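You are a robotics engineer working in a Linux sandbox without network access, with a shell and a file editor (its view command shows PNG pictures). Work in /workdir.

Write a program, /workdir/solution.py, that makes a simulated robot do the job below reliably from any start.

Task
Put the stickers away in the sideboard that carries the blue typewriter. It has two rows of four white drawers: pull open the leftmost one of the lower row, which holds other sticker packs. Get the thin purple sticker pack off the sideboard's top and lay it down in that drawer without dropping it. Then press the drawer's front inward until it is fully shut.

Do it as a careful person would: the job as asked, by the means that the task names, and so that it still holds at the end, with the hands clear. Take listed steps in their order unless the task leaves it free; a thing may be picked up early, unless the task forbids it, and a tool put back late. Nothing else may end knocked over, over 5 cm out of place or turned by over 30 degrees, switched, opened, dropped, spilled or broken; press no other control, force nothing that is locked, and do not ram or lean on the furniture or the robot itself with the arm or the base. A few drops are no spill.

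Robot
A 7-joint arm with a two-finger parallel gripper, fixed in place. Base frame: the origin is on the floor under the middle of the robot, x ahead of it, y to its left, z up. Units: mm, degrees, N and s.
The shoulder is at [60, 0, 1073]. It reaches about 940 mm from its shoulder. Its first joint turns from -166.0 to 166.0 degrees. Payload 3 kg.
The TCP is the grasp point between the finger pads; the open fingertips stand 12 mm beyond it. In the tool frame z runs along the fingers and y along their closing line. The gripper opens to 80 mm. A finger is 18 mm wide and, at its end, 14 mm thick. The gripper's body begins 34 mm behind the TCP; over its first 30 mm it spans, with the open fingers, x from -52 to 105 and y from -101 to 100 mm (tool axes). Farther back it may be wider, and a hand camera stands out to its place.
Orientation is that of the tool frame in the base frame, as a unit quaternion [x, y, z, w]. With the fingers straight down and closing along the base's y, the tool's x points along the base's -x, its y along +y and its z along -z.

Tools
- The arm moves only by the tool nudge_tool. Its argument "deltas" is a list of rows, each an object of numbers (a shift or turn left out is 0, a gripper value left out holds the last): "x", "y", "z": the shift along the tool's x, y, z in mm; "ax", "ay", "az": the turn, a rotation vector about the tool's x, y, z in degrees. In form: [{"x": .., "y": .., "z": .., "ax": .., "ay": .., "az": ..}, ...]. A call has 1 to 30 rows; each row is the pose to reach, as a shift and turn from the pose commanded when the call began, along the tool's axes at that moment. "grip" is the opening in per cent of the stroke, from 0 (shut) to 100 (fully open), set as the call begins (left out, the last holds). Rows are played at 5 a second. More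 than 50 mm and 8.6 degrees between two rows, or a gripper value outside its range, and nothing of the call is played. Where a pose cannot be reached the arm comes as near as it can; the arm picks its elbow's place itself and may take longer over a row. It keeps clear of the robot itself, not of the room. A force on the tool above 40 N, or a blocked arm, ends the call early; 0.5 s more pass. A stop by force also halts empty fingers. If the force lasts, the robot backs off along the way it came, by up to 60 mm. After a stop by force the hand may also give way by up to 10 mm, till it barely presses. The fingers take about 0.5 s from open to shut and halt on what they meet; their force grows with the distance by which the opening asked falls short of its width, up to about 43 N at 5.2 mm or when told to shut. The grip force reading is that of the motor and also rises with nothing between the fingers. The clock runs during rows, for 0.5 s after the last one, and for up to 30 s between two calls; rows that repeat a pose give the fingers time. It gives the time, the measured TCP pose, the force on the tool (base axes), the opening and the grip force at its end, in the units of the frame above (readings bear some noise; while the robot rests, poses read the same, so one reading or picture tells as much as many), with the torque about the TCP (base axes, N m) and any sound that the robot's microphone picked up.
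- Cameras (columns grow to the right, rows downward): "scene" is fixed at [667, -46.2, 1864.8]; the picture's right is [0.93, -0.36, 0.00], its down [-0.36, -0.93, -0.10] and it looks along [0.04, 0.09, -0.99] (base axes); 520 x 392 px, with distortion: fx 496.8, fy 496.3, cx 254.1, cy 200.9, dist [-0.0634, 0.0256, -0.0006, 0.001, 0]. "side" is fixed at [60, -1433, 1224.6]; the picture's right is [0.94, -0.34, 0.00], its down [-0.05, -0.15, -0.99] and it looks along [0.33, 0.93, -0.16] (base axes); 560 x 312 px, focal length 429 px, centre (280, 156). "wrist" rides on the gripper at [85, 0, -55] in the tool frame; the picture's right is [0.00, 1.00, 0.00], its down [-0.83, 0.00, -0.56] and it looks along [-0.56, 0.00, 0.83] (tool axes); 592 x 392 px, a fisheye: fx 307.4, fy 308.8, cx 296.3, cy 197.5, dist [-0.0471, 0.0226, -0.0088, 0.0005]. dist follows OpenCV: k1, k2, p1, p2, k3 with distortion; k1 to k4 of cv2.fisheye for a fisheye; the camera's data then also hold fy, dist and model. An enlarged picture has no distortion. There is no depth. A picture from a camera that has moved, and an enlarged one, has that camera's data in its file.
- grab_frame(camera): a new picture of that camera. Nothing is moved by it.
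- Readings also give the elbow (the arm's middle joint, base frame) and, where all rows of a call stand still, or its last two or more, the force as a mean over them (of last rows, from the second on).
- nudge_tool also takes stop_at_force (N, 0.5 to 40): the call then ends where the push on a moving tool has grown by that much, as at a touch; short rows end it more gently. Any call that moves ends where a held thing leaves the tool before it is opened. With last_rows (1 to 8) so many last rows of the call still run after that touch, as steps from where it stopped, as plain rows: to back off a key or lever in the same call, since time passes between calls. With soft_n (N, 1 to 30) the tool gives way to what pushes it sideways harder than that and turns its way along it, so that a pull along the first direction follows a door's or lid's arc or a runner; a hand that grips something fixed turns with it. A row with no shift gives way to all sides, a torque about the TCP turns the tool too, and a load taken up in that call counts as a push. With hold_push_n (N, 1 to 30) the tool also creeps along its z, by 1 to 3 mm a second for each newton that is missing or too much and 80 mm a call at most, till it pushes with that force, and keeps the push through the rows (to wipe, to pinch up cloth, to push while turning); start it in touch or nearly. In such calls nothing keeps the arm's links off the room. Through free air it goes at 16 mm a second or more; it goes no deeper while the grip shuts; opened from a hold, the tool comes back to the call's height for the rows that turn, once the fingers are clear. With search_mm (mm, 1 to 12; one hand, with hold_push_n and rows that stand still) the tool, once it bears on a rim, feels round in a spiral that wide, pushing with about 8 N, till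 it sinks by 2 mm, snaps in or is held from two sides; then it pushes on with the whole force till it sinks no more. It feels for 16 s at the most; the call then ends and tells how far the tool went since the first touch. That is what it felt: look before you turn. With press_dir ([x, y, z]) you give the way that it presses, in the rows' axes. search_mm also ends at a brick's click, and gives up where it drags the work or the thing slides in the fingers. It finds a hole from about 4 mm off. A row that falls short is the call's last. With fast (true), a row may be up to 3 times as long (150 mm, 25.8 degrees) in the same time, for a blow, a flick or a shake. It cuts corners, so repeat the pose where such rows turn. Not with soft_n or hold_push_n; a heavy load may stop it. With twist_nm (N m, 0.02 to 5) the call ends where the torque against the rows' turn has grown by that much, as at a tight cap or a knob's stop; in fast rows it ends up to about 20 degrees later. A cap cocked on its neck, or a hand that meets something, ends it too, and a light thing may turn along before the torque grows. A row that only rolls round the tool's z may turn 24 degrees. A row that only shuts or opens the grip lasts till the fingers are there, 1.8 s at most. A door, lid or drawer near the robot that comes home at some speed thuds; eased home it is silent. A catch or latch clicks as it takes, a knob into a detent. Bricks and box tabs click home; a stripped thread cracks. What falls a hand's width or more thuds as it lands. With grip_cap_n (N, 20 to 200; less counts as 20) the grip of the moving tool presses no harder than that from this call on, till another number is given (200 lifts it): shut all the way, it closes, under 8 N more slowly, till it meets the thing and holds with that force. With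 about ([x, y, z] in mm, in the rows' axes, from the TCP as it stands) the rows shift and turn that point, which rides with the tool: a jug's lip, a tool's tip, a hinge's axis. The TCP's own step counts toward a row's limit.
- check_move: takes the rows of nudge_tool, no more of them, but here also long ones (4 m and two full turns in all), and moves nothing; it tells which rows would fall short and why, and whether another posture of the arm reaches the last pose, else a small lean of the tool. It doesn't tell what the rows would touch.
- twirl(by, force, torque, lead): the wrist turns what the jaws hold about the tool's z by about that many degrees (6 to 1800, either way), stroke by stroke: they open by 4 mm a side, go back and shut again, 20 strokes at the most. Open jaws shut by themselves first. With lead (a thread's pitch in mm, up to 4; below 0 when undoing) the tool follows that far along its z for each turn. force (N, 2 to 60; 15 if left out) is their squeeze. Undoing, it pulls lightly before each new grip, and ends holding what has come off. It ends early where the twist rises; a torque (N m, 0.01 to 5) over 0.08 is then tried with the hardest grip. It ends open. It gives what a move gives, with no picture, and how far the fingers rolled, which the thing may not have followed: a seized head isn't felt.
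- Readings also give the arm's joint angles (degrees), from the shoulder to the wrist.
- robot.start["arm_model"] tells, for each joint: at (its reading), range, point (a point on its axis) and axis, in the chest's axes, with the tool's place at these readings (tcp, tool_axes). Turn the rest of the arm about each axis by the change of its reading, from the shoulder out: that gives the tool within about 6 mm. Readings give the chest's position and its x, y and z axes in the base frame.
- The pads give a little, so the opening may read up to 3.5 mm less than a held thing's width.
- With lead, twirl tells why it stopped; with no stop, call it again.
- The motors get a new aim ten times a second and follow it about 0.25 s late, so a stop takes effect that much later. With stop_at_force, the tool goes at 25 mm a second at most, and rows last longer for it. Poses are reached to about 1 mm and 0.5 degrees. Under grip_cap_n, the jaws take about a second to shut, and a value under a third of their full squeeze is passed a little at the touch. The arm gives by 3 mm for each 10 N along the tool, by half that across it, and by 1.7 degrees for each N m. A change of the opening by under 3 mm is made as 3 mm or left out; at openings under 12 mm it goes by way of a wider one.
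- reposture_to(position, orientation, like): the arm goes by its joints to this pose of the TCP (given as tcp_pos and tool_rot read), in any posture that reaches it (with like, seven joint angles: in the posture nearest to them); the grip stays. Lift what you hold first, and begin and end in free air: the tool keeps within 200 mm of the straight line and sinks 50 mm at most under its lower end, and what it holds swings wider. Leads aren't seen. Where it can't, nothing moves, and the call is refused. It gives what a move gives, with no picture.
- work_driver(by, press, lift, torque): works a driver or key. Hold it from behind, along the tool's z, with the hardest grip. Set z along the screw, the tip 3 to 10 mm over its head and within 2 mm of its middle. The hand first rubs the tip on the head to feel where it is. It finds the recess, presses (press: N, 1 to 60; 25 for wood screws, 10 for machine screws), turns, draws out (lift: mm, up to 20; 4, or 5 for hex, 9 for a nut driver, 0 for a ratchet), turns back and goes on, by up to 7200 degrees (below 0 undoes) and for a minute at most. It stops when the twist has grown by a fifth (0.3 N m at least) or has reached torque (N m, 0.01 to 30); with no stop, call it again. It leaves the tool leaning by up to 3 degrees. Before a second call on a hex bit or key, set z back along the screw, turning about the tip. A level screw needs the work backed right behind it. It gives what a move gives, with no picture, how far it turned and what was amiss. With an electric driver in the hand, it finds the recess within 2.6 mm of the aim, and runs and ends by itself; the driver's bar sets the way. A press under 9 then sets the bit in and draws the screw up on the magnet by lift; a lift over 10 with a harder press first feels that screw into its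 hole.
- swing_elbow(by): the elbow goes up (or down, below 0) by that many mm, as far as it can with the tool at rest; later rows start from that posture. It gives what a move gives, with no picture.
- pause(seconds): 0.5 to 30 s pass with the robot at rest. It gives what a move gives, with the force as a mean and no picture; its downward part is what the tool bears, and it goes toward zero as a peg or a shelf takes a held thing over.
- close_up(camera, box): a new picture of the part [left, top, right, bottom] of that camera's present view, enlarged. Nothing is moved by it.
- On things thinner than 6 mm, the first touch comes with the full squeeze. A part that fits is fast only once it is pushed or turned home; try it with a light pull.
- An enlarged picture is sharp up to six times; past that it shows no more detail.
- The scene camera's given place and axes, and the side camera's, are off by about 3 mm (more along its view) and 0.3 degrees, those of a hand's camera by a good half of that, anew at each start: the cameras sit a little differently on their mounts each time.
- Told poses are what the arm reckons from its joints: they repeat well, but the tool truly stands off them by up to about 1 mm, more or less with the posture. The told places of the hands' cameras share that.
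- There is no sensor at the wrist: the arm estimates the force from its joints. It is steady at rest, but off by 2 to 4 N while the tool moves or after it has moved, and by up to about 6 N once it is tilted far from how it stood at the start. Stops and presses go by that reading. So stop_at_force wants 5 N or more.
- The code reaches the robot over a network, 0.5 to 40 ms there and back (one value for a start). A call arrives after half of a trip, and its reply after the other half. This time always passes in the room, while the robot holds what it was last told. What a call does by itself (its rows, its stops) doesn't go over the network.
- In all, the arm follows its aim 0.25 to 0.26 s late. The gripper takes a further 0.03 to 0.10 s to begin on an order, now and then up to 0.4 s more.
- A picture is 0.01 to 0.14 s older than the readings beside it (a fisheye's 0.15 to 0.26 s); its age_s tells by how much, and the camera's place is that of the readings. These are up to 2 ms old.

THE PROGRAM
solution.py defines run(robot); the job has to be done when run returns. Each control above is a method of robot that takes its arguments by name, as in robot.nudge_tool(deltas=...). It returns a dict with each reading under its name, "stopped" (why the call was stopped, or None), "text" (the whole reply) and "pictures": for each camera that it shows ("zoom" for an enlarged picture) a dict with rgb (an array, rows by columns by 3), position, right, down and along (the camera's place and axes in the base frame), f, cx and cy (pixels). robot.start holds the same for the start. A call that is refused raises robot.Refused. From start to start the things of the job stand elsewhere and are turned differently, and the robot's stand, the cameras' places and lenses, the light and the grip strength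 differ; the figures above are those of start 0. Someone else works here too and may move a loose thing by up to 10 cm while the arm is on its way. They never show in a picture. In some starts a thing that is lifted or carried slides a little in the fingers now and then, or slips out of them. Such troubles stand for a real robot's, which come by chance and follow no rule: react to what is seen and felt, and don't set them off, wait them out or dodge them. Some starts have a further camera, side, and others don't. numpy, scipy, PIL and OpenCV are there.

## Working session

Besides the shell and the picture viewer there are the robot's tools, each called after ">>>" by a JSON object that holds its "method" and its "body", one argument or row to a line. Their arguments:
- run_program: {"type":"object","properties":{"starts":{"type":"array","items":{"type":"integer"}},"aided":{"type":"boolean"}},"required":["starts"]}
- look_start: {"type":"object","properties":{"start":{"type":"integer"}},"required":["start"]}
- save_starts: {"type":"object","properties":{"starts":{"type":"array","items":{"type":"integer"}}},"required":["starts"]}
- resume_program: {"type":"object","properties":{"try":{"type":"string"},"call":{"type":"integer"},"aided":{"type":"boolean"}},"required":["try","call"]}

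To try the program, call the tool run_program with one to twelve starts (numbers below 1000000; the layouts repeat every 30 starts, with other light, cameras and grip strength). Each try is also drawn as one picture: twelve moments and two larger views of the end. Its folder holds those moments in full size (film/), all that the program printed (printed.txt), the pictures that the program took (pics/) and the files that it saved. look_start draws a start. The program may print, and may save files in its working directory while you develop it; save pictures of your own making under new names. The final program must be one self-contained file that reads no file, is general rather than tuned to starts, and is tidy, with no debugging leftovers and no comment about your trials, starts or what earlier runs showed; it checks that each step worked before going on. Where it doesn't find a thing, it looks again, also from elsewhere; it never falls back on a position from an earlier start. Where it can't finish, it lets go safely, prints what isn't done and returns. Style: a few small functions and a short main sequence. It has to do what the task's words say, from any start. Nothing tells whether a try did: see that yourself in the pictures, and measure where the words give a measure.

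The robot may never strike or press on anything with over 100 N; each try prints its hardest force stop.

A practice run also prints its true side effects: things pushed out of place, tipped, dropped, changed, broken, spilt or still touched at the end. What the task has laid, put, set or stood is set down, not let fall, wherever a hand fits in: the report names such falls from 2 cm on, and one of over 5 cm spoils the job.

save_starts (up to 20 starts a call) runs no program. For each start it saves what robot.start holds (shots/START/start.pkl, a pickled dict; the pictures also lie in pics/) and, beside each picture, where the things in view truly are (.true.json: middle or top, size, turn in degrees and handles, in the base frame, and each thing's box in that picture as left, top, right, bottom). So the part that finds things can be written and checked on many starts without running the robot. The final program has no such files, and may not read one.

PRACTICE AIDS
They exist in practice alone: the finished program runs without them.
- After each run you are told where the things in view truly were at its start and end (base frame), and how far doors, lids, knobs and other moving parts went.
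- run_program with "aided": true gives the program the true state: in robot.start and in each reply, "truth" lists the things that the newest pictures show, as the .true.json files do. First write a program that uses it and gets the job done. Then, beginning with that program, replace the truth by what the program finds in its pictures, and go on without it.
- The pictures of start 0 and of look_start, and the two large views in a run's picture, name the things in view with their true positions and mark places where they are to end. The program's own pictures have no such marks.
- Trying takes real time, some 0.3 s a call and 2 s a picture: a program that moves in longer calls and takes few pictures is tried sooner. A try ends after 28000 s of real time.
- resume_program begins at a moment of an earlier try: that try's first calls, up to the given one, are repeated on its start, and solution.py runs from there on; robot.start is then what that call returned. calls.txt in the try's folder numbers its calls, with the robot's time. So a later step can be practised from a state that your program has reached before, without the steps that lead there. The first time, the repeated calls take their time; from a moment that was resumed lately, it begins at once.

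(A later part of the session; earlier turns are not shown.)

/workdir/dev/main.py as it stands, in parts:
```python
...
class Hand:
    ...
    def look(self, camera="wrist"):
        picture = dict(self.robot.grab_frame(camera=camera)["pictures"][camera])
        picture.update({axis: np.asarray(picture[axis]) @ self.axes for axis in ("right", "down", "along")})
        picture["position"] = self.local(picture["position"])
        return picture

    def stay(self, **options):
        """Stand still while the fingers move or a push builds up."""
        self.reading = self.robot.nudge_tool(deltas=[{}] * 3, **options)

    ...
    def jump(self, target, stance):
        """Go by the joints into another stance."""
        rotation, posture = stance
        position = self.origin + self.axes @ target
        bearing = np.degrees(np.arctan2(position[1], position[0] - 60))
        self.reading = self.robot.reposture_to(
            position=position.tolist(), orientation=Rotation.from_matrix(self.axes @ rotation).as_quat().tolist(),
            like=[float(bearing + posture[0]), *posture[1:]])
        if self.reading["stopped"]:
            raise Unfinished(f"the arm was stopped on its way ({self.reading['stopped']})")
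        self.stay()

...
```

>>> {"method": "run_program", "body": {
  "starts": [300,301,302,303,304,305,306,307,308,309]
}}

```text
start 300: the program ran to its end; ended at 132 s after 67 calls; force stops 0; side effects: none; picture: runs/026_start300/film.png
truly, at the start (base frame, mm): typewriter sideboard first lower drawer middle [860.0, 323.0, 635.0], slid to 0.0 (shut 0.0, open 260.0); sticker pack middle [860.0, -88.0, 952.0], turned -5.0 degrees
truly, at the end (base frame, mm): typewriter sideboard first lower drawer middle [860.0, 323.0, 635.0], slid to -0.0 (shut 0.0, open 260.0); sticker pack middle [891.0, 386.0, 592.0], turned 92.0 degrees; typewriter sideboard first upper drawer middle [860.0, 323.0, 813.0], slid to 0.0 (shut 0.0, open 260.0); space bar middle [791.0, 360.0, 984.0], slid to -0.0 (shut 0.0, open 8.0); letter v key middle [810.0, 371.0, 992.0], slid to -0.0 (shut 0.0, open 9.0); letter c key middle [810.0, 394.0, 992.0], slid to -0.0 (shut 0.0, open 9.0); letter j key middle [831.0, 315.0, 1001.0], slid to -0.0 (shut 0.0, open 9.0); letter f key middle [831.0, 382.0, 1001.0], slid to -0.0 (shut 0.0, open 9.0); letter d key middle [831.0, 405.0, 1001.0], slid to -0.0 (shut 0.0, open 9.0); letter s key middle [831.0, 427.0, 1001.0], slid to -0.0 (shut 0.0, open 9.0); letter u key middle [852.0, 326.0, 1010.0], slid to -0.0 (shut 0.0, open 9.0); letter i key middle [852.0, 304.0, 1010.0], slid to -0.0 (shut 0.0, open 9.0); letter y key middle [852.0, 349.0, 1010.0], slid to -0.0 (shut 0.0, open 9.0); letter a key middle [831.0, 450.0, 1001.0], slid to -0.0 (shut 0.0, open 9.0); letter o key middle [852.0, 281.0, 1010.0], slid to -0.0 (shut 0.0, open 9.0); letter t key middle [852.0, 371.0, 1010.0], slid to -0.0 (shut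 0.0, open 9.0)
truly, parts that move: typewriter sideboard first lower drawer slides from 0 (shut) to 260 (open) mm: 0 at the start, 0 to 260 on the way, -0 at the end; space bar slides from 0 (shut) to 8 (open) mm: -0 at the start, -0 to -0 on the way, -0 at the end; letter v key slides from 0 (shut) to 9 (open) mm: -0 at the start, -0 to -0 on the way, -0 at the end; letter c key slides from 0 (shut) to 9 (open) mm: -0 at the start, -0 to -0 on the way, -0 at the end; letter k key slides from 0 (shut) to 9 (open) mm: -0 at the start, -0 to -0 on the way, -0 at the end; letter l key slides from 0 (shut) to 9 (open) mm: -0 at the start, -0 to -0 on the way, -0 at the end; letter j key slides from 0 (shut) to 9 (open) mm: -0 at the start, -0 to -0 on the way, -0 at the end; letter x key slides from 0 (shut) to 9 (open) mm: -0 at the start, -0 to -0 on the way, -0 at the end

start 301: the program ran to its end; ended at 130 s after 66 calls; force stops 0; side effects: none; picture: runs/026_start301/film.png
truly, at the start (base frame, mm): typewriter sideboard first lower drawer middle [860.0, 323.0, 635.0], slid to 0.0 (shut 0.0, open 260.0); sticker pack middle [860.0, -152.0, 952.0], turned -5.0 degrees
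truly, at the end (base frame, mm): typewriter sideboard first lower drawer middle [860.0, 323.0, 635.0], slid to -0.0 (shut 0.0, open 260.0); sticker pack middle [890.0, 380.0, 592.0], turned 91.0 degrees; typewriter sideboard first upper drawer middle [860.0, 323.0, 813.0], slid to 0.0 (shut 0.0, open 260.0); space bar middle [791.0, 360.0, 984.0], slid to -0.0 (shut 0.0, open 8.0); letter n key middle [810.0, 326.0, 992.0], slid to -0.0 (shut 0.0, open 9.0); letter m key middle [810.0, 304.0, 992.0], slid to -0.0 (shut 0.0, open 9.0); letter b key middle [810.0, 349.0, 992.0], slid to -0.0 (shut 0.0, open 9.0); letter v key middle [810.0, 371.0, 992.0], slid to -0.0 (shut 0.0, open 9.0); letter c key middle [810.0, 394.0, 992.0], slid to -0.0 (shut 0.0, open 9.0); letter x key middle [810.0, 416.0, 992.0], slid to -0.0 (shut 0.0, open 9.0); letter z key middle [810.0, 439.0, 992.0], slid to -0.0 (shut 0.0, open 9.0); letter j key middle [831.0, 315.0, 1001.0], slid to -0.0 (shut 0.0, open 9.0); letter h key middle [831.0, 337.0, 1001.0], slid to -0.0 (shut 0.0, open 9.0); letter k key middle [831.0, 292.0, 1001.0], slid to -0.0 (shut 0.0, open 9.0); letter g key middle [831.0, 360.0, 1001.0], slid to -0.0 (shut 0.0, open 9.0); letter l key middle [831.0, 270.0, 1001.0], slid to -0.0 (shut 0.0, open 9.0)
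truly, parts that move: typewriter sideboard first lower drawer slides from 0 (shut) to 260 (open) mm: 0 at the start, 0 to 259.9 on the way, -0 at the end; space bar slides from 0 (shut) to 8 (open) mm: -0 at the start, -0 to -0 on the way, -0 at the end; letter m key slides from 0 (shut) to 9 (open) mm: -0 at the start, -0 to -0 on the way, -0 at the end; letter n key slides from 0 (shut) to 9 (open) mm: -0 at the start, -0 to -0 on the way, -0 at the end; letter b key slides from 0 (shut) to 9 (open) mm: -0 at the start, -0 to -0 on the way, -0 at the end; letter v key slides from 0 (shut) to 9 (open) mm: -0 at the start, -0 to -0 on the way, -0 at the end; letter c key slides from 0 (shut) to 9 (open) mm: -0 at the start, -0 to -0 on the way, -0 at the end; letter k key slides from 0 (shut) to 9 (open) mm: -0 at the start, -0 to -0 on the way, -0 at the end

start 302: the program ran to its end; ended at 137 s after 69 calls; force stops 0; side effects: none; picture: runs/026_start302/film.png
truly, at the start (base frame, mm): typewriter sideboard first lower drawer middle [860.0, 273.0, 635.0], slid to 0.0 (shut 0.0, open 260.0); sticker pack middle [860.0, -124.0, 952.0], turned -5.0 degrees
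truly, at the end (base frame, mm): typewriter sideboard first lower drawer middle [860.0, 273.0, 635.0], slid to -0.0 (shut 0.0, open 260.0); sticker pack middle [886.0, 336.0, 592.0], turned 89.0 degrees; typewriter sideboard first upper drawer middle [860.0, 273.0, 813.0], slid to 0.0 (shut 0.0, open 260.0); space bar middle [791.0, 310.0, 984.0], slid to -0.0 (shut 0.0, open 8.0); letter n key middle [810.0, 276.0, 992.0], slid to -0.0 (shut 0.0, open 9.0); letter m key middle [810.0, 254.0, 992.0], slid to -0.0 (shut 0.0, open 9.0); letter b key middle [810.0, 299.0, 992.0], slid to -0.0 (shut 0.0, open 9.0); letter v key middle [810.0, 321.0, 992.0], slid to -0.0 (shut 0.0, open 9.0); letter c key middle [810.0, 344.0, 992.0], slid to -0.0 (shut 0.0, open 9.0); letter x key middle [810.0, 366.0, 992.0], slid to -0.0 (shut 0.0, open 9.0); letter z key middle [810.0, 389.0, 992.0], slid to -0.0 (shut 0.0, open 9.0); letter j key middle [831.0, 265.0, 1001.0], slid to -0.0 (shut 0.0, open 9.0); letter h key middle [831.0, 287.0, 1001.0], slid to -0.0 (shut 0.0, open 9.0); letter k key middle [831.0, 242.0, 1001.0], slid to -0.0 (shut 0.0, open 9.0); letter g key middle [831.0, 310.0, 1001.0], slid to -0.0 (shut 0.0, open 9.0); letter l key middle [831.0, 220.0, 1001.0], slid to -0.0 (shut 0.0, open 9.0)
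truly, parts that move: typewriter sideboard first lower drawer slides from 0 (shut) to 260 (open) mm: 0 at the start, 0 to 260 on the way, -0 at the end; space bar slides from 0 (shut) to 8 (open) mm: -0 at the start, -0 to -0 on the way, -0 at the end; letter m key slides from 0 (shut) to 9 (open) mm: -0 at the start, -0 to -0 on the way, -0 at the end; letter n key slides from 0 (shut) to 9 (open) mm: -0 at the start, -0 to -0 on the way, -0 at the end; letter b key slides from 0 (shut) to 9 (open) mm: -0 at the start, -0 to -0 on the way, -0 at the end; letter v key slides from 0 (shut) to 9 (open) mm: -0 at the start, -0 to -0 on the way, -0 at the end; letter c key slides from 0 (shut) to 9 (open) mm: -0 at the start, -0 to -0 on the way, -0 at the end; letter k key slides from 0 (shut) to 9 (open) mm: -0 at the start, -0 to -0 on the way, -0 at the end

start 303: the program ran to its end; ended at 131 s after 66 calls; force stops 0; side effects: none; picture: runs/026_start303/film.png
truly, at the start (base frame, mm): typewriter sideboard first lower drawer middle [860.0, 373.0, 635.0], slid to 0.0 (shut 0.0, open 260.0); sticker pack middle [860.0, -25.0, 952.0], turned -5.0 degrees
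truly, at the end (base frame, mm): typewriter sideboard first lower drawer middle [860.0, 373.0, 635.0], slid to 0.0 (shut 0.0, open 260.0); sticker pack middle [889.0, 431.0, 592.0], turned 91.0 degrees; typewriter sideboard first upper drawer middle [860.0, 373.0, 813.0], slid to 0.0 (shut 0.0, open 260.0); space bar middle [791.0, 410.0, 984.0], slid to -0.0 (shut 0.0, open 8.0); letter n key middle [810.0, 376.0, 992.0], slid to -0.0 (shut 0.0, open 9.0); letter m key middle [810.0, 354.0, 992.0], slid to -0.0 (shut 0.0, open 9.0); letter b key middle [810.0, 399.0, 992.0], slid to -0.0 (shut 0.0, open 9.0); letter v key middle [810.0, 421.0, 992.0], slid to -0.0 (shut 0.0, open 9.0); letter c key middle [810.0, 444.0, 992.0], slid to -0.0 (shut 0.0, open 9.0); letter x key middle [810.0, 466.0, 992.0], slid to -0.0 (shut 0.0, open 9.0); letter z key middle [810.0, 489.0, 992.0], slid to -0.0 (shut 0.0, open 9.0); letter j key middle [831.0, 365.0, 1001.0], slid to -0.0 (shut 0.0, open 9.0); letter h key middle [831.0, 387.0, 1001.0], slid to -0.0 (shut 0.0, open 9.0); letter k key middle [831.0, 342.0, 1001.0], slid to -0.0 (shut 0.0, open 9.0); letter g key middle [831.0, 410.0, 1001.0], slid to -0.0 (shut 0.0, open 9.0); letter l key middle [831.0, 320.0, 1001.0], slid to -0.0 (shut 0.0, open 9.0)
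truly, parts that move: typewriter sideboard first lower drawer slides from 0 (shut) to 260 (open) mm: 0 at the start, 0 to 260 on the way, 0 at the end; space bar slides from 0 (shut) to 8 (open) mm: -0 at the start, -0 to -0 on the way, -0 at the end; letter m key slides from 0 (shut) to 9 (open) mm: -0 at the start, -0 to -0 on the way, -0 at the end; letter n key slides from 0 (shut) to 9 (open) mm: -0 at the start, -0 to -0 on the way, -0 at the end; letter b key slides from 0 (shut) to 9 (open) mm: -0 at the start, -0 to -0 on the way, -0 at the end; letter v key slides from 0 (shut) to 9 (open) mm: -0 at the start, -0 to -0 on the way, -0 at the end; letter c key slides from 0 (shut) to 9 (open) mm: -0 at the start, -0 to -0 on the way, -0 at the end; letter k key slides from 0 (shut) to 9 (open) mm: -0 at the start, -0 to -0 on the way, -0 at the end

start 304: the program ran to its end; ended at 155 s after 83 calls; force stops 1, the hardest at 40 N; side effects: none; picture: runs/026_start304/film.png
truly, at the start (base frame, mm): typewriter sideboard first lower drawer middle [344.0, 872.0, 635.0], slid to 0.0 (shut 0.0, open 260.0); sticker pack middle [500.0, 716.0, 952.0], turned 40.0 degrees
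truly, at the end (base frame, mm): typewriter sideboard first lower drawer middle [344.0, 872.0, 635.0], slid to -0.0 (shut 0.0, open 260.0); sticker pack middle [342.0, 941.0, 592.0], turned 113.0 degrees; typewriter sideboard first upper drawer middle [344.0, 872.0, 813.0], slid to 0.0 (shut 0.0, open 260.0); space bar middle [269.0, 849.0, 984.0], slid to -0.0 (shut 0.0, open 8.0); letter n key middle [306.0, 839.0, 992.0], slid to -0.0 (shut 0.0, open 9.0); letter m key middle [322.0, 823.0, 992.0], slid to -0.0 (shut 0.0, open 9.0); letter b key middle [290.0, 855.0, 992.0], slid to -0.0 (shut 0.0, open 9.0); letter v key middle [275.0, 871.0, 992.0], slid to -0.0 (shut 0.0, open 9.0); letter c key middle [259.0, 887.0, 992.0], slid to -0.0 (shut 0.0, open 9.0); letter x key middle [243.0, 903.0, 992.0], slid to -0.0 (shut 0.0, open 9.0); letter z key middle [227.0, 918.0, 992.0], slid to -0.0 (shut 0.0, open 9.0); letter j key middle [329.0, 846.0, 1001.0], slid to -0.0 (shut 0.0, open 9.0); letter h key middle [313.0, 862.0, 1001.0], slid to -0.0 (shut 0.0, open 9.0); letter k key middle [345.0, 830.0, 1001.0], slid to -0.0 (shut 0.0, open 9.0); letter g key middle [297.0, 878.0, 1001.0], slid to -0.0 (shut 0.0, open 9.0); letter l key middle [361.0, 814.0, 1001.0], slid to -0.0 (shut 0.0, open 9.0)
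truly, parts that move: typewriter sideboard first lower drawer slides from 0 (shut) to 260 (open) mm: 0 at the start, 0 to 258.7 on the way, -0 at the end; space bar slides from 0 (shut) to 8 (open) mm: -0 at the start, -0 to -0 on the way, -0 at the end; letter m key slides from 0 (shut) to 9 (open) mm: -0 at the start, -0 to -0 on the way, -0 at the end; letter n key slides from 0 (shut) to 9 (open) mm: -0 at the start, -0 to -0 on the way, -0 at the end; letter b key slides from 0 (shut) to 9 (open) mm: -0 at the start, -0 to -0 on the way, -0 at the end; letter v key slides from 0 (shut) to 9 (open) mm: -0 at the start, -0 to -0 on the way, -0 at the end; letter c key slides from 0 (shut) to 9 (open) mm: -0 at the start, -0 to -0 on the way, -0 at the end; letter k key slides from 0 (shut) to 9 (open) mm: -0 at the start, -0 to -0 on the way, -0 at the end

start 305: the program ran to its end; ended at 131 s after 66 calls; force stops 0; side effects: none; picture: runs/026_start305/film.png
truly, at the start (base frame, mm): typewriter sideboard first lower drawer middle [810.0, 373.0, 635.0], slid to 0.0 (shut 0.0, open 260.0); sticker pack middle [810.0, -95.0, 952.0], turned -5.0 degrees
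truly, at the end (base frame, mm): typewriter sideboard first lower drawer middle [810.0, 373.0, 635.0], slid to -0.0 (shut 0.0, open 260.0); sticker pack middle [845.0, 430.0, 592.0], turned 85.0 degrees; typewriter sideboard first upper drawer middle [810.0, 373.0, 813.0], slid to 0.0 (shut 0.0, open 260.0); space bar middle [741.0, 410.0, 984.0], slid to -0.0 (shut 0.0, open 8.0); letter e key middle [802.0, 466.0, 1010.0], slid to -0.0 (shut 0.0, open 9.0); digit 7 key middle [823.0, 387.0, 1019.0], slid to -0.0 (shut 0.0, open 9.0); letter q key middle [802.0, 511.0, 1010.0], slid to -0.0 (shut 0.0, open 9.0); digit 5 key middle [823.0, 432.0, 1019.0], slid to -0.0 (shut 0.0, open 9.0); digit 4 key middle [823.0, 455.0, 1019.0], slid to -0.0 (shut 0.0, open 9.0); digit 3 key middle [823.0, 477.0, 1019.0], slid to -0.0 (shut 0.0, open 9.0); digit 2 key middle [823.0, 500.0, 1019.0], slid to -0.0 (shut 0.0, open 9.0); stencils box middle [880.0, 373.0, 440.0], turned -91.0 degrees; digit 1 key middle [823.0, 522.0, 1019.0], slid to -0.0 (shut 0.0, open 9.0); typewriter middle [860.0, 410.0, 996.0], turned -90.0 degrees; typewriter sideboard second lower drawer middle [810.0, 10.0, 635.0], slid to 0.0 (shut 0.0, open 260.0)
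truly, parts that move: typewriter sideboard first lower drawer slides from 0 (shut) to 260 (open) mm: 0 at the start, 0 to 260 on the way, -0 at the end; space bar slides from 0 (shut) to 8 (open) mm: -0 at the start, -0 to -0 on the way, -0 at the end; letter i key slides from 0 (shut) to 9 (open) mm: -0 at the start, -0 to -0 on the way, -0 at the end; letter o key slides from 0 (shut) to 9 (open) mm: -0 at the start, -0 to -0 on the way, -0 at the end; letter u key slides from 0 (shut) to 9 (open) mm: -0 at the start, -0 to -0 on the way, -0 at the end; letter p key slides from 0 (shut) to 9 (open) mm: -0 at the start, -0 to -0 on the way, -0 at the end; letter y key slides from 0 (shut) to 9 (open) mm: -0 at the start, -0 to -0 on the way, -0 at the end; letter s key slides from 0 (shut) to 9 (open) mm: -0 at the start, -0 to -0 on the way, -0 at the end

start 306: the program ran to its end; ended at 140 s after 74 calls; force stops 0; side effects: none; picture: runs/026_start306/film.png
truly, at the start (base frame, mm): typewriter sideboard first lower drawer middle [344.0, 872.0, 635.0], slid to 0.0 (shut 0.0, open 260.0); sticker pack middle [554.0, 583.0, 952.0], turned 40.0 degrees
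truly, at the end (base frame, mm): typewriter sideboard first lower drawer middle [344.0, 872.0, 635.0], slid to -0.0 (shut 0.0, open 260.0); sticker pack middle [319.0, 946.0, 592.0], turned 135.0 degrees; typewriter sideboard first upper drawer middle [344.0, 872.0, 813.0], slid to 0.0 (shut 0.0, open 260.0); space bar middle [269.0, 849.0, 984.0], slid to -0.0 (shut 0.0, open 8.0); letter n key middle [307.0, 839.0, 992.0], slid to -0.0 (shut 0.0, open 9.0); letter m key middle [323.0, 823.0, 992.0], slid to -0.0 (shut 0.0, open 9.0); letter b key middle [291.0, 855.0, 992.0], slid to -0.0 (shut 0.0, open 9.0); letter v key middle [275.0, 871.0, 992.0], slid to -0.0 (shut 0.0, open 9.0); letter c key middle [259.0, 887.0, 992.0], slid to -0.0 (shut 0.0, open 9.0); letter x key middle [243.0, 902.0, 992.0], slid to -0.0 (shut 0.0, open 9.0); letter z key middle [227.0, 918.0, 992.0], slid to -0.0 (shut 0.0, open 9.0); letter j key middle [330.0, 846.0, 1001.0], slid to -0.0 (shut 0.0, open 9.0); letter h key middle [314.0, 862.0, 1001.0], slid to -0.0 (shut 0.0, open 9.0); letter k key middle [345.0, 830.0, 1001.0], slid to -0.0 (shut 0.0, open 9.0); letter g key middle [298.0, 878.0, 1001.0], slid to -0.0 (shut 0.0, open 9.0); letter l key middle [361.0, 814.0, 1001.0], slid to -0.0 (shut 0.0, open 9.0)
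truly, parts that move: typewriter sideboard first lower drawer slides from 0 (shut) to 260 (open) mm: 0 at the start, 0 to 260 on the way, -0 at the end; space bar slides from 0 (shut) to 8 (open) mm: -0 at the start, -0 to -0 on the way, -0 at the end; letter m key slides from 0 (shut) to 9 (open) mm: -0 at the start, -0 to -0 on the way, -0 at the end; letter n key slides from 0 (shut) to 9 (open) mm: -0 at the start, -0 to -0 on the way, -0 at the end; letter b key slides from 0 (shut) to 9 (open) mm: -0 at the start, -0 to -0 on the way, -0 at the end; letter v key slides from 0 (shut) to 9 (open) mm: -0 at the start, -0 to -0 on the way, -0 at the end; letter c key slides from 0 (shut) to 9 (open) mm: -0 at the start, -0 to -0 on the way, -0 at the end; letter k key slides from 0 (shut) to 9 (open) mm: -0 at the start, -0 to -0 on the way, -0 at the end

start 307: the program ran to its end; ended at 133 s after 66 calls; force stops 0; side effects: none; picture: runs/026_start307/film.png
truly, at the start (base frame, mm): typewriter sideboard first lower drawer middle [860.0, 373.0, 635.0], slid to 0.0 (shut 0.0, open 260.0); sticker pack middle [860.0, -50.0, 952.0], turned -5.0 degrees
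truly, at the end (base frame, mm): typewriter sideboard first lower drawer middle [860.0, 373.0, 635.0], slid to -0.0 (shut 0.0, open 260.0); sticker pack middle [889.0, 435.0, 592.0], turned 90.0 degrees; typewriter sideboard first upper drawer middle [860.0, 373.0, 813.0], slid to 0.0 (shut 0.0, open 260.0); space bar middle [791.0, 410.0, 984.0], slid to -0.0 (shut 0.0, open 8.0); letter n key middle [810.0, 376.0, 992.0], slid to -0.0 (shut 0.0, open 9.0); letter m key middle [810.0, 354.0, 992.0], slid to -0.0 (shut 0.0, open 9.0); letter b key middle [810.0, 399.0, 992.0], slid to -0.0 (shut 0.0, open 9.0); letter v key middle [810.0, 421.0, 992.0], slid to -0.0 (shut 0.0, open 9.0); letter c key middle [810.0, 444.0, 992.0], slid to -0.0 (shut 0.0, open 9.0); letter x key middle [810.0, 466.0, 992.0], slid to -0.0 (shut 0.0, open 9.0); letter j key middle [831.0, 365.0, 1001.0], slid to -0.0 (shut 0.0, open 9.0); letter z key middle [810.0, 489.0, 992.0], slid to -0.0 (shut 0.0, open 9.0); letter h key middle [831.0, 387.0, 1001.0], slid to -0.0 (shut 0.0, open 9.0); letter k key middle [831.0, 342.0, 1001.0], slid to -0.0 (shut 0.0, open 9.0); letter g key middle [831.0, 410.0, 1001.0], slid to -0.0 (shut 0.0, open 9.0); letter l key middle [831.0, 320.0, 1001.0], slid to -0.0 (shut 0.0, open 9.0)
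truly, parts that move: typewriter sideboard first lower drawer slides from 0 (shut) to 260 (open) mm: 0 at the start, 0 to 260 on the way, -0 at the end; space bar slides from 0 (shut) to 8 (open) mm: -0 at the start, -0 to -0 on the way, -0 at the end; letter m key slides from 0 (shut) to 9 (open) mm: -0 at the start, -0 to -0 on the way, -0 at the end; letter n key slides from 0 (shut) to 9 (open) mm: -0 at the start, -0 to -0 on the way, -0 at the end; letter b key slides from 0 (shut) to 9 (open) mm: -0 at the start, -0 to -0 on the way, -0 at the end; letter v key slides from 0 (shut) to 9 (open) mm: -0 at the start, -0 to -0 on the way, -0 at the end; letter c key slides from 0 (shut) to 9 (open) mm: -0 at the start, -0 to -0 on the way, -0 at the end; letter k key slides from 0 (shut) to 9 (open) mm: -0 at the start, -0 to -0 on the way, -0 at the end

start 308: the program ran to its end; ended at 145 s after 76 calls; force stops 0; side effects: none; picture: runs/026_start308/film.png
truly, at the start (base frame, mm): typewriter sideboard first lower drawer middle [910.0, 323.0, 635.0], slid to 0.0 (shut 0.0, open 260.0); sticker pack middle [910.0, -98.0, 952.0], turned -5.0 degrees
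truly, at the end (base frame, mm): typewriter sideboard first lower drawer middle [910.0, 323.0, 635.0], slid to -0.0 (shut 0.0, open 260.0); sticker pack middle [939.0, 382.0, 592.0], turned 90.0 degrees; typewriter sideboard first upper drawer middle [910.0, 323.0, 813.0], slid to 0.0 (shut 0.0, open 260.0); space bar middle [841.0, 360.0, 984.0], slid to -0.0 (shut 0.0, open 8.0); letter n key middle [860.0, 326.0, 992.0], slid to -0.0 (shut 0.0, open 9.0); letter m key middle [860.0, 304.0, 992.0], slid to -0.0 (shut 0.0, open 9.0); letter b key middle [860.0, 349.0, 992.0], slid to -0.0 (shut 0.0, open 9.0); letter v key middle [860.0, 371.0, 992.0], slid to -0.0 (shut 0.0, open 9.0); letter c key middle [860.0, 394.0, 992.0], slid to -0.0 (shut 0.0, open 9.0); letter x key middle [860.0, 416.0, 992.0], slid to -0.0 (shut 0.0, open 9.0); letter j key middle [881.0, 315.0, 1001.0], slid to -0.0 (shut 0.0, open 9.0); letter h key middle [881.0, 337.0, 1001.0], slid to -0.0 (shut 0.0, open 9.0); letter k key middle [881.0, 292.0, 1001.0], slid to -0.0 (shut 0.0, open 9.0); letter z key middle [860.0, 439.0, 992.0], slid to -0.0 (shut 0.0, open 9.0); letter g key middle [881.0, 360.0, 1001.0], slid to -0.0 (shut 0.0, open 9.0); letter l key middle [881.0, 270.0, 1001.0], slid to -0.0 (shut 0.0, open 9.0)
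truly, parts that move: typewriter sideboard first lower drawer slides from 0 (shut) to 260 (open) mm: 0 at the start, 0 to 260 on the way, -0 at the end; space bar slides from 0 (shut) to 8 (open) mm: -0 at the start, -0 to -0 on the way, -0 at the end; letter m key slides from 0 (shut) to 9 (open) mm: -0 at the start, -0 to -0 on the way, -0 at the end; letter n key slides from 0 (shut) to 9 (open) mm: -0 at the start, -0 to -0 on the way, -0 at the end; letter b key slides from 0 (shut) to 9 (open) mm: -0 at the start, -0 to -0 on the way, -0 at the end; letter v key slides from 0 (shut) to 9 (open) mm: -0 at the start, -0 to -0 on the way, -0 at the end; letter c key slides from 0 (shut) to 9 (open) mm: -0 at the start, -0 to -0 on the way, -0 at the end; letter k key slides from 0 (shut) to 9 (open) mm: -0 at the start, -0 to -0 on the way, -0 at the end

start 309: the program ran to its end; ended at 130 s after 66 calls; force stops 0; side effects: none; picture: runs/026_start309/film.png
truly, at the start (base frame, mm): typewriter sideboard first lower drawer middle [810.0, 373.0, 635.0], slid to 0.0 (shut 0.0, open 260.0); sticker pack middle [810.0, -100.0, 952.0], turned -5.0 degrees
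truly, at the end (base frame, mm): typewriter sideboard first lower drawer middle [810.0, 373.0, 635.0], slid to -0.0 (shut 0.0, open 260.0); sticker pack middle [854.0, 423.0, 592.0], turned 76.0 degrees; typewriter sideboard first upper drawer middle [810.0, 373.0, 813.0], slid to 0.0 (shut 0.0, open 260.0); space bar middle [741.0, 410.0, 984.0], slid to -0.0 (shut 0.0, open 8.0); letter n key middle [760.0, 376.0, 992.0], slid to -0.0 (shut 0.0, open 9.0); letter m key middle [760.0, 354.0, 992.0], slid to -0.0 (shut 0.0, open 9.0); letter b key middle [760.0, 399.0, 992.0], slid to -0.0 (shut 0.0, open 9.0); letter c key middle [760.0, 444.0, 992.0], slid to -0.0 (shut 0.0, open 9.0); letter x key middle [760.0, 466.0, 992.0], slid to -0.0 (shut 0.0, open 9.0); letter z key middle [760.0, 489.0, 992.0], slid to -0.0 (shut 0.0, open 9.0); letter j key middle [781.0, 365.0, 1001.0], slid to -0.0 (shut 0.0, open 9.0); letter h key middle [781.0, 387.0, 1001.0], slid to -0.0 (shut 0.0, open 9.0); letter k key middle [781.0, 342.0, 1001.0], slid to -0.0 (shut 0.0, open 9.0); letter g key middle [781.0, 410.0, 1001.0], slid to -0.0 (shut 0.0, open 9.0); letter l key middle [781.0, 320.0, 1001.0], slid to -0.0 (shut 0.0, open 9.0); letter f key middle [781.0, 432.0, 1001.0], slid to -0.0 (shut 0.0, open 9.0)
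truly, parts that move: typewriter sideboard first lower drawer slides from 0 (shut) to 260 (open) mm: 0 at the start, 0 to 260 on the way, -0 at the end; space bar slides from 0 (shut) to 8 (open) mm: -0 at the start, -0 to -0 on the way, -0 at the end; letter m key slides from 0 (shut) to 9 (open) mm: -0 at the start, -0 to -0 on the way, -0 at the end; letter n key slides from 0 (shut) to 9 (open) mm: -0 at the start, -0 to -0 on the way, -0 at the end; letter b key slides from 0 (shut) to 9 (open) mm: -0 at the start, -0 to -0 on the way, -0 at the end; letter v key slides from 0 (shut) to 9 (open) mm: -0 at the start, -0 to -0 on the way, -0 at the end; letter c key slides from 0 (shut) to 9 (open) mm: -0 at the start, -0 to -0 on the way, -0 at the end; letter k key slides from 0 (shut) to 9 (open) mm: -0 at the start, -0 to -0 on the way, -0 at the end
```

```bash
cd /workdir; cmp solution.py dev/main.py && echo same; ls runs/026_start304; for d in runs/026_*; do echo "$d: $(cat $d/printed.txt)"; done; tr '\n' ';' < runs/026_start304/calls.txt | sed 's/nudge_tool/n/g; s/grab_frame/LOOK/g; s/reposture_to/JUMP/g; s/ s / /g'
```

```text
same
calls.txt
film
film.png
pics
printed.txt
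solution.py
runs/026_start300: 
runs/026_start301: 
runs/026_start302: 
runs/026_start303: 
runs/026_start304: 
runs/026_start305: 
runs/026_start306: 
runs/026_start307: 
runs/026_start308: 
runs/026_start309: 
1 0.0 LOOK;2 0.0 LOOK;3 2.4 JUMP;4 3.5 n;5 3.5 LOOK;6 8.4 JUMP;7 9.5 n;8 12.0 n;9 13.9 n;10 14.7 n;11 16.0 n;12 20.1 n;13 21.8 n;14 21.8 LOOK;15 24.4 n;16 26.3 n;17 27.6 n;18 32.7 n;19 37.1 n;20 38.4 n;21 39.9 n;22 41.6 n;23 41.6 LOOK;24 44.0 n;25 44.0 LOOK;26 47.0 JUMP;27 48.1 n;28 50.5 n;29 50.5 LOOK;30 52.3 n;31 53.8 n;32 55.5 n;33 56.7 n;34 56.7 LOOK;35 57.8 n;36 64.3 n;37 65.8 n;38 67.5 n;39 67.5 LOOK;40 69.3 n;41 70.8 n;42 72.5 n;43 73.6 n;44 73.6 LOOK;45 74.7 n;46 77.2 n;47 78.7 n;48 80.4 n;49 80.4 LOOK;50 84.9 JUMP;51 86.0 n;52 86.0 LOOK;53 87.4 n;54 89.7 n;55 91.0 n;56 92.5 n;57 94.4 n;58 98.3 JUMP;59 99.4 n;60 103.6 n;61 109.3 n;62 112.5 n;63 116.1 n;64 117.2 n;65 118.5 n;66 119.8 n;67 121.7 n;68 123.8 n;69 125.3 n;70 127.0 n;71 128.3 n;72 129.8 n;73 132.1 n;74 133.4 n;75 133.4 LOOK;76 135.0 n;77 138.9 JUMP;78 140.0 n;79 141.7 n;80 143.0 n;81 149.3 n;82 153.4 n;83 155.3 n;
```

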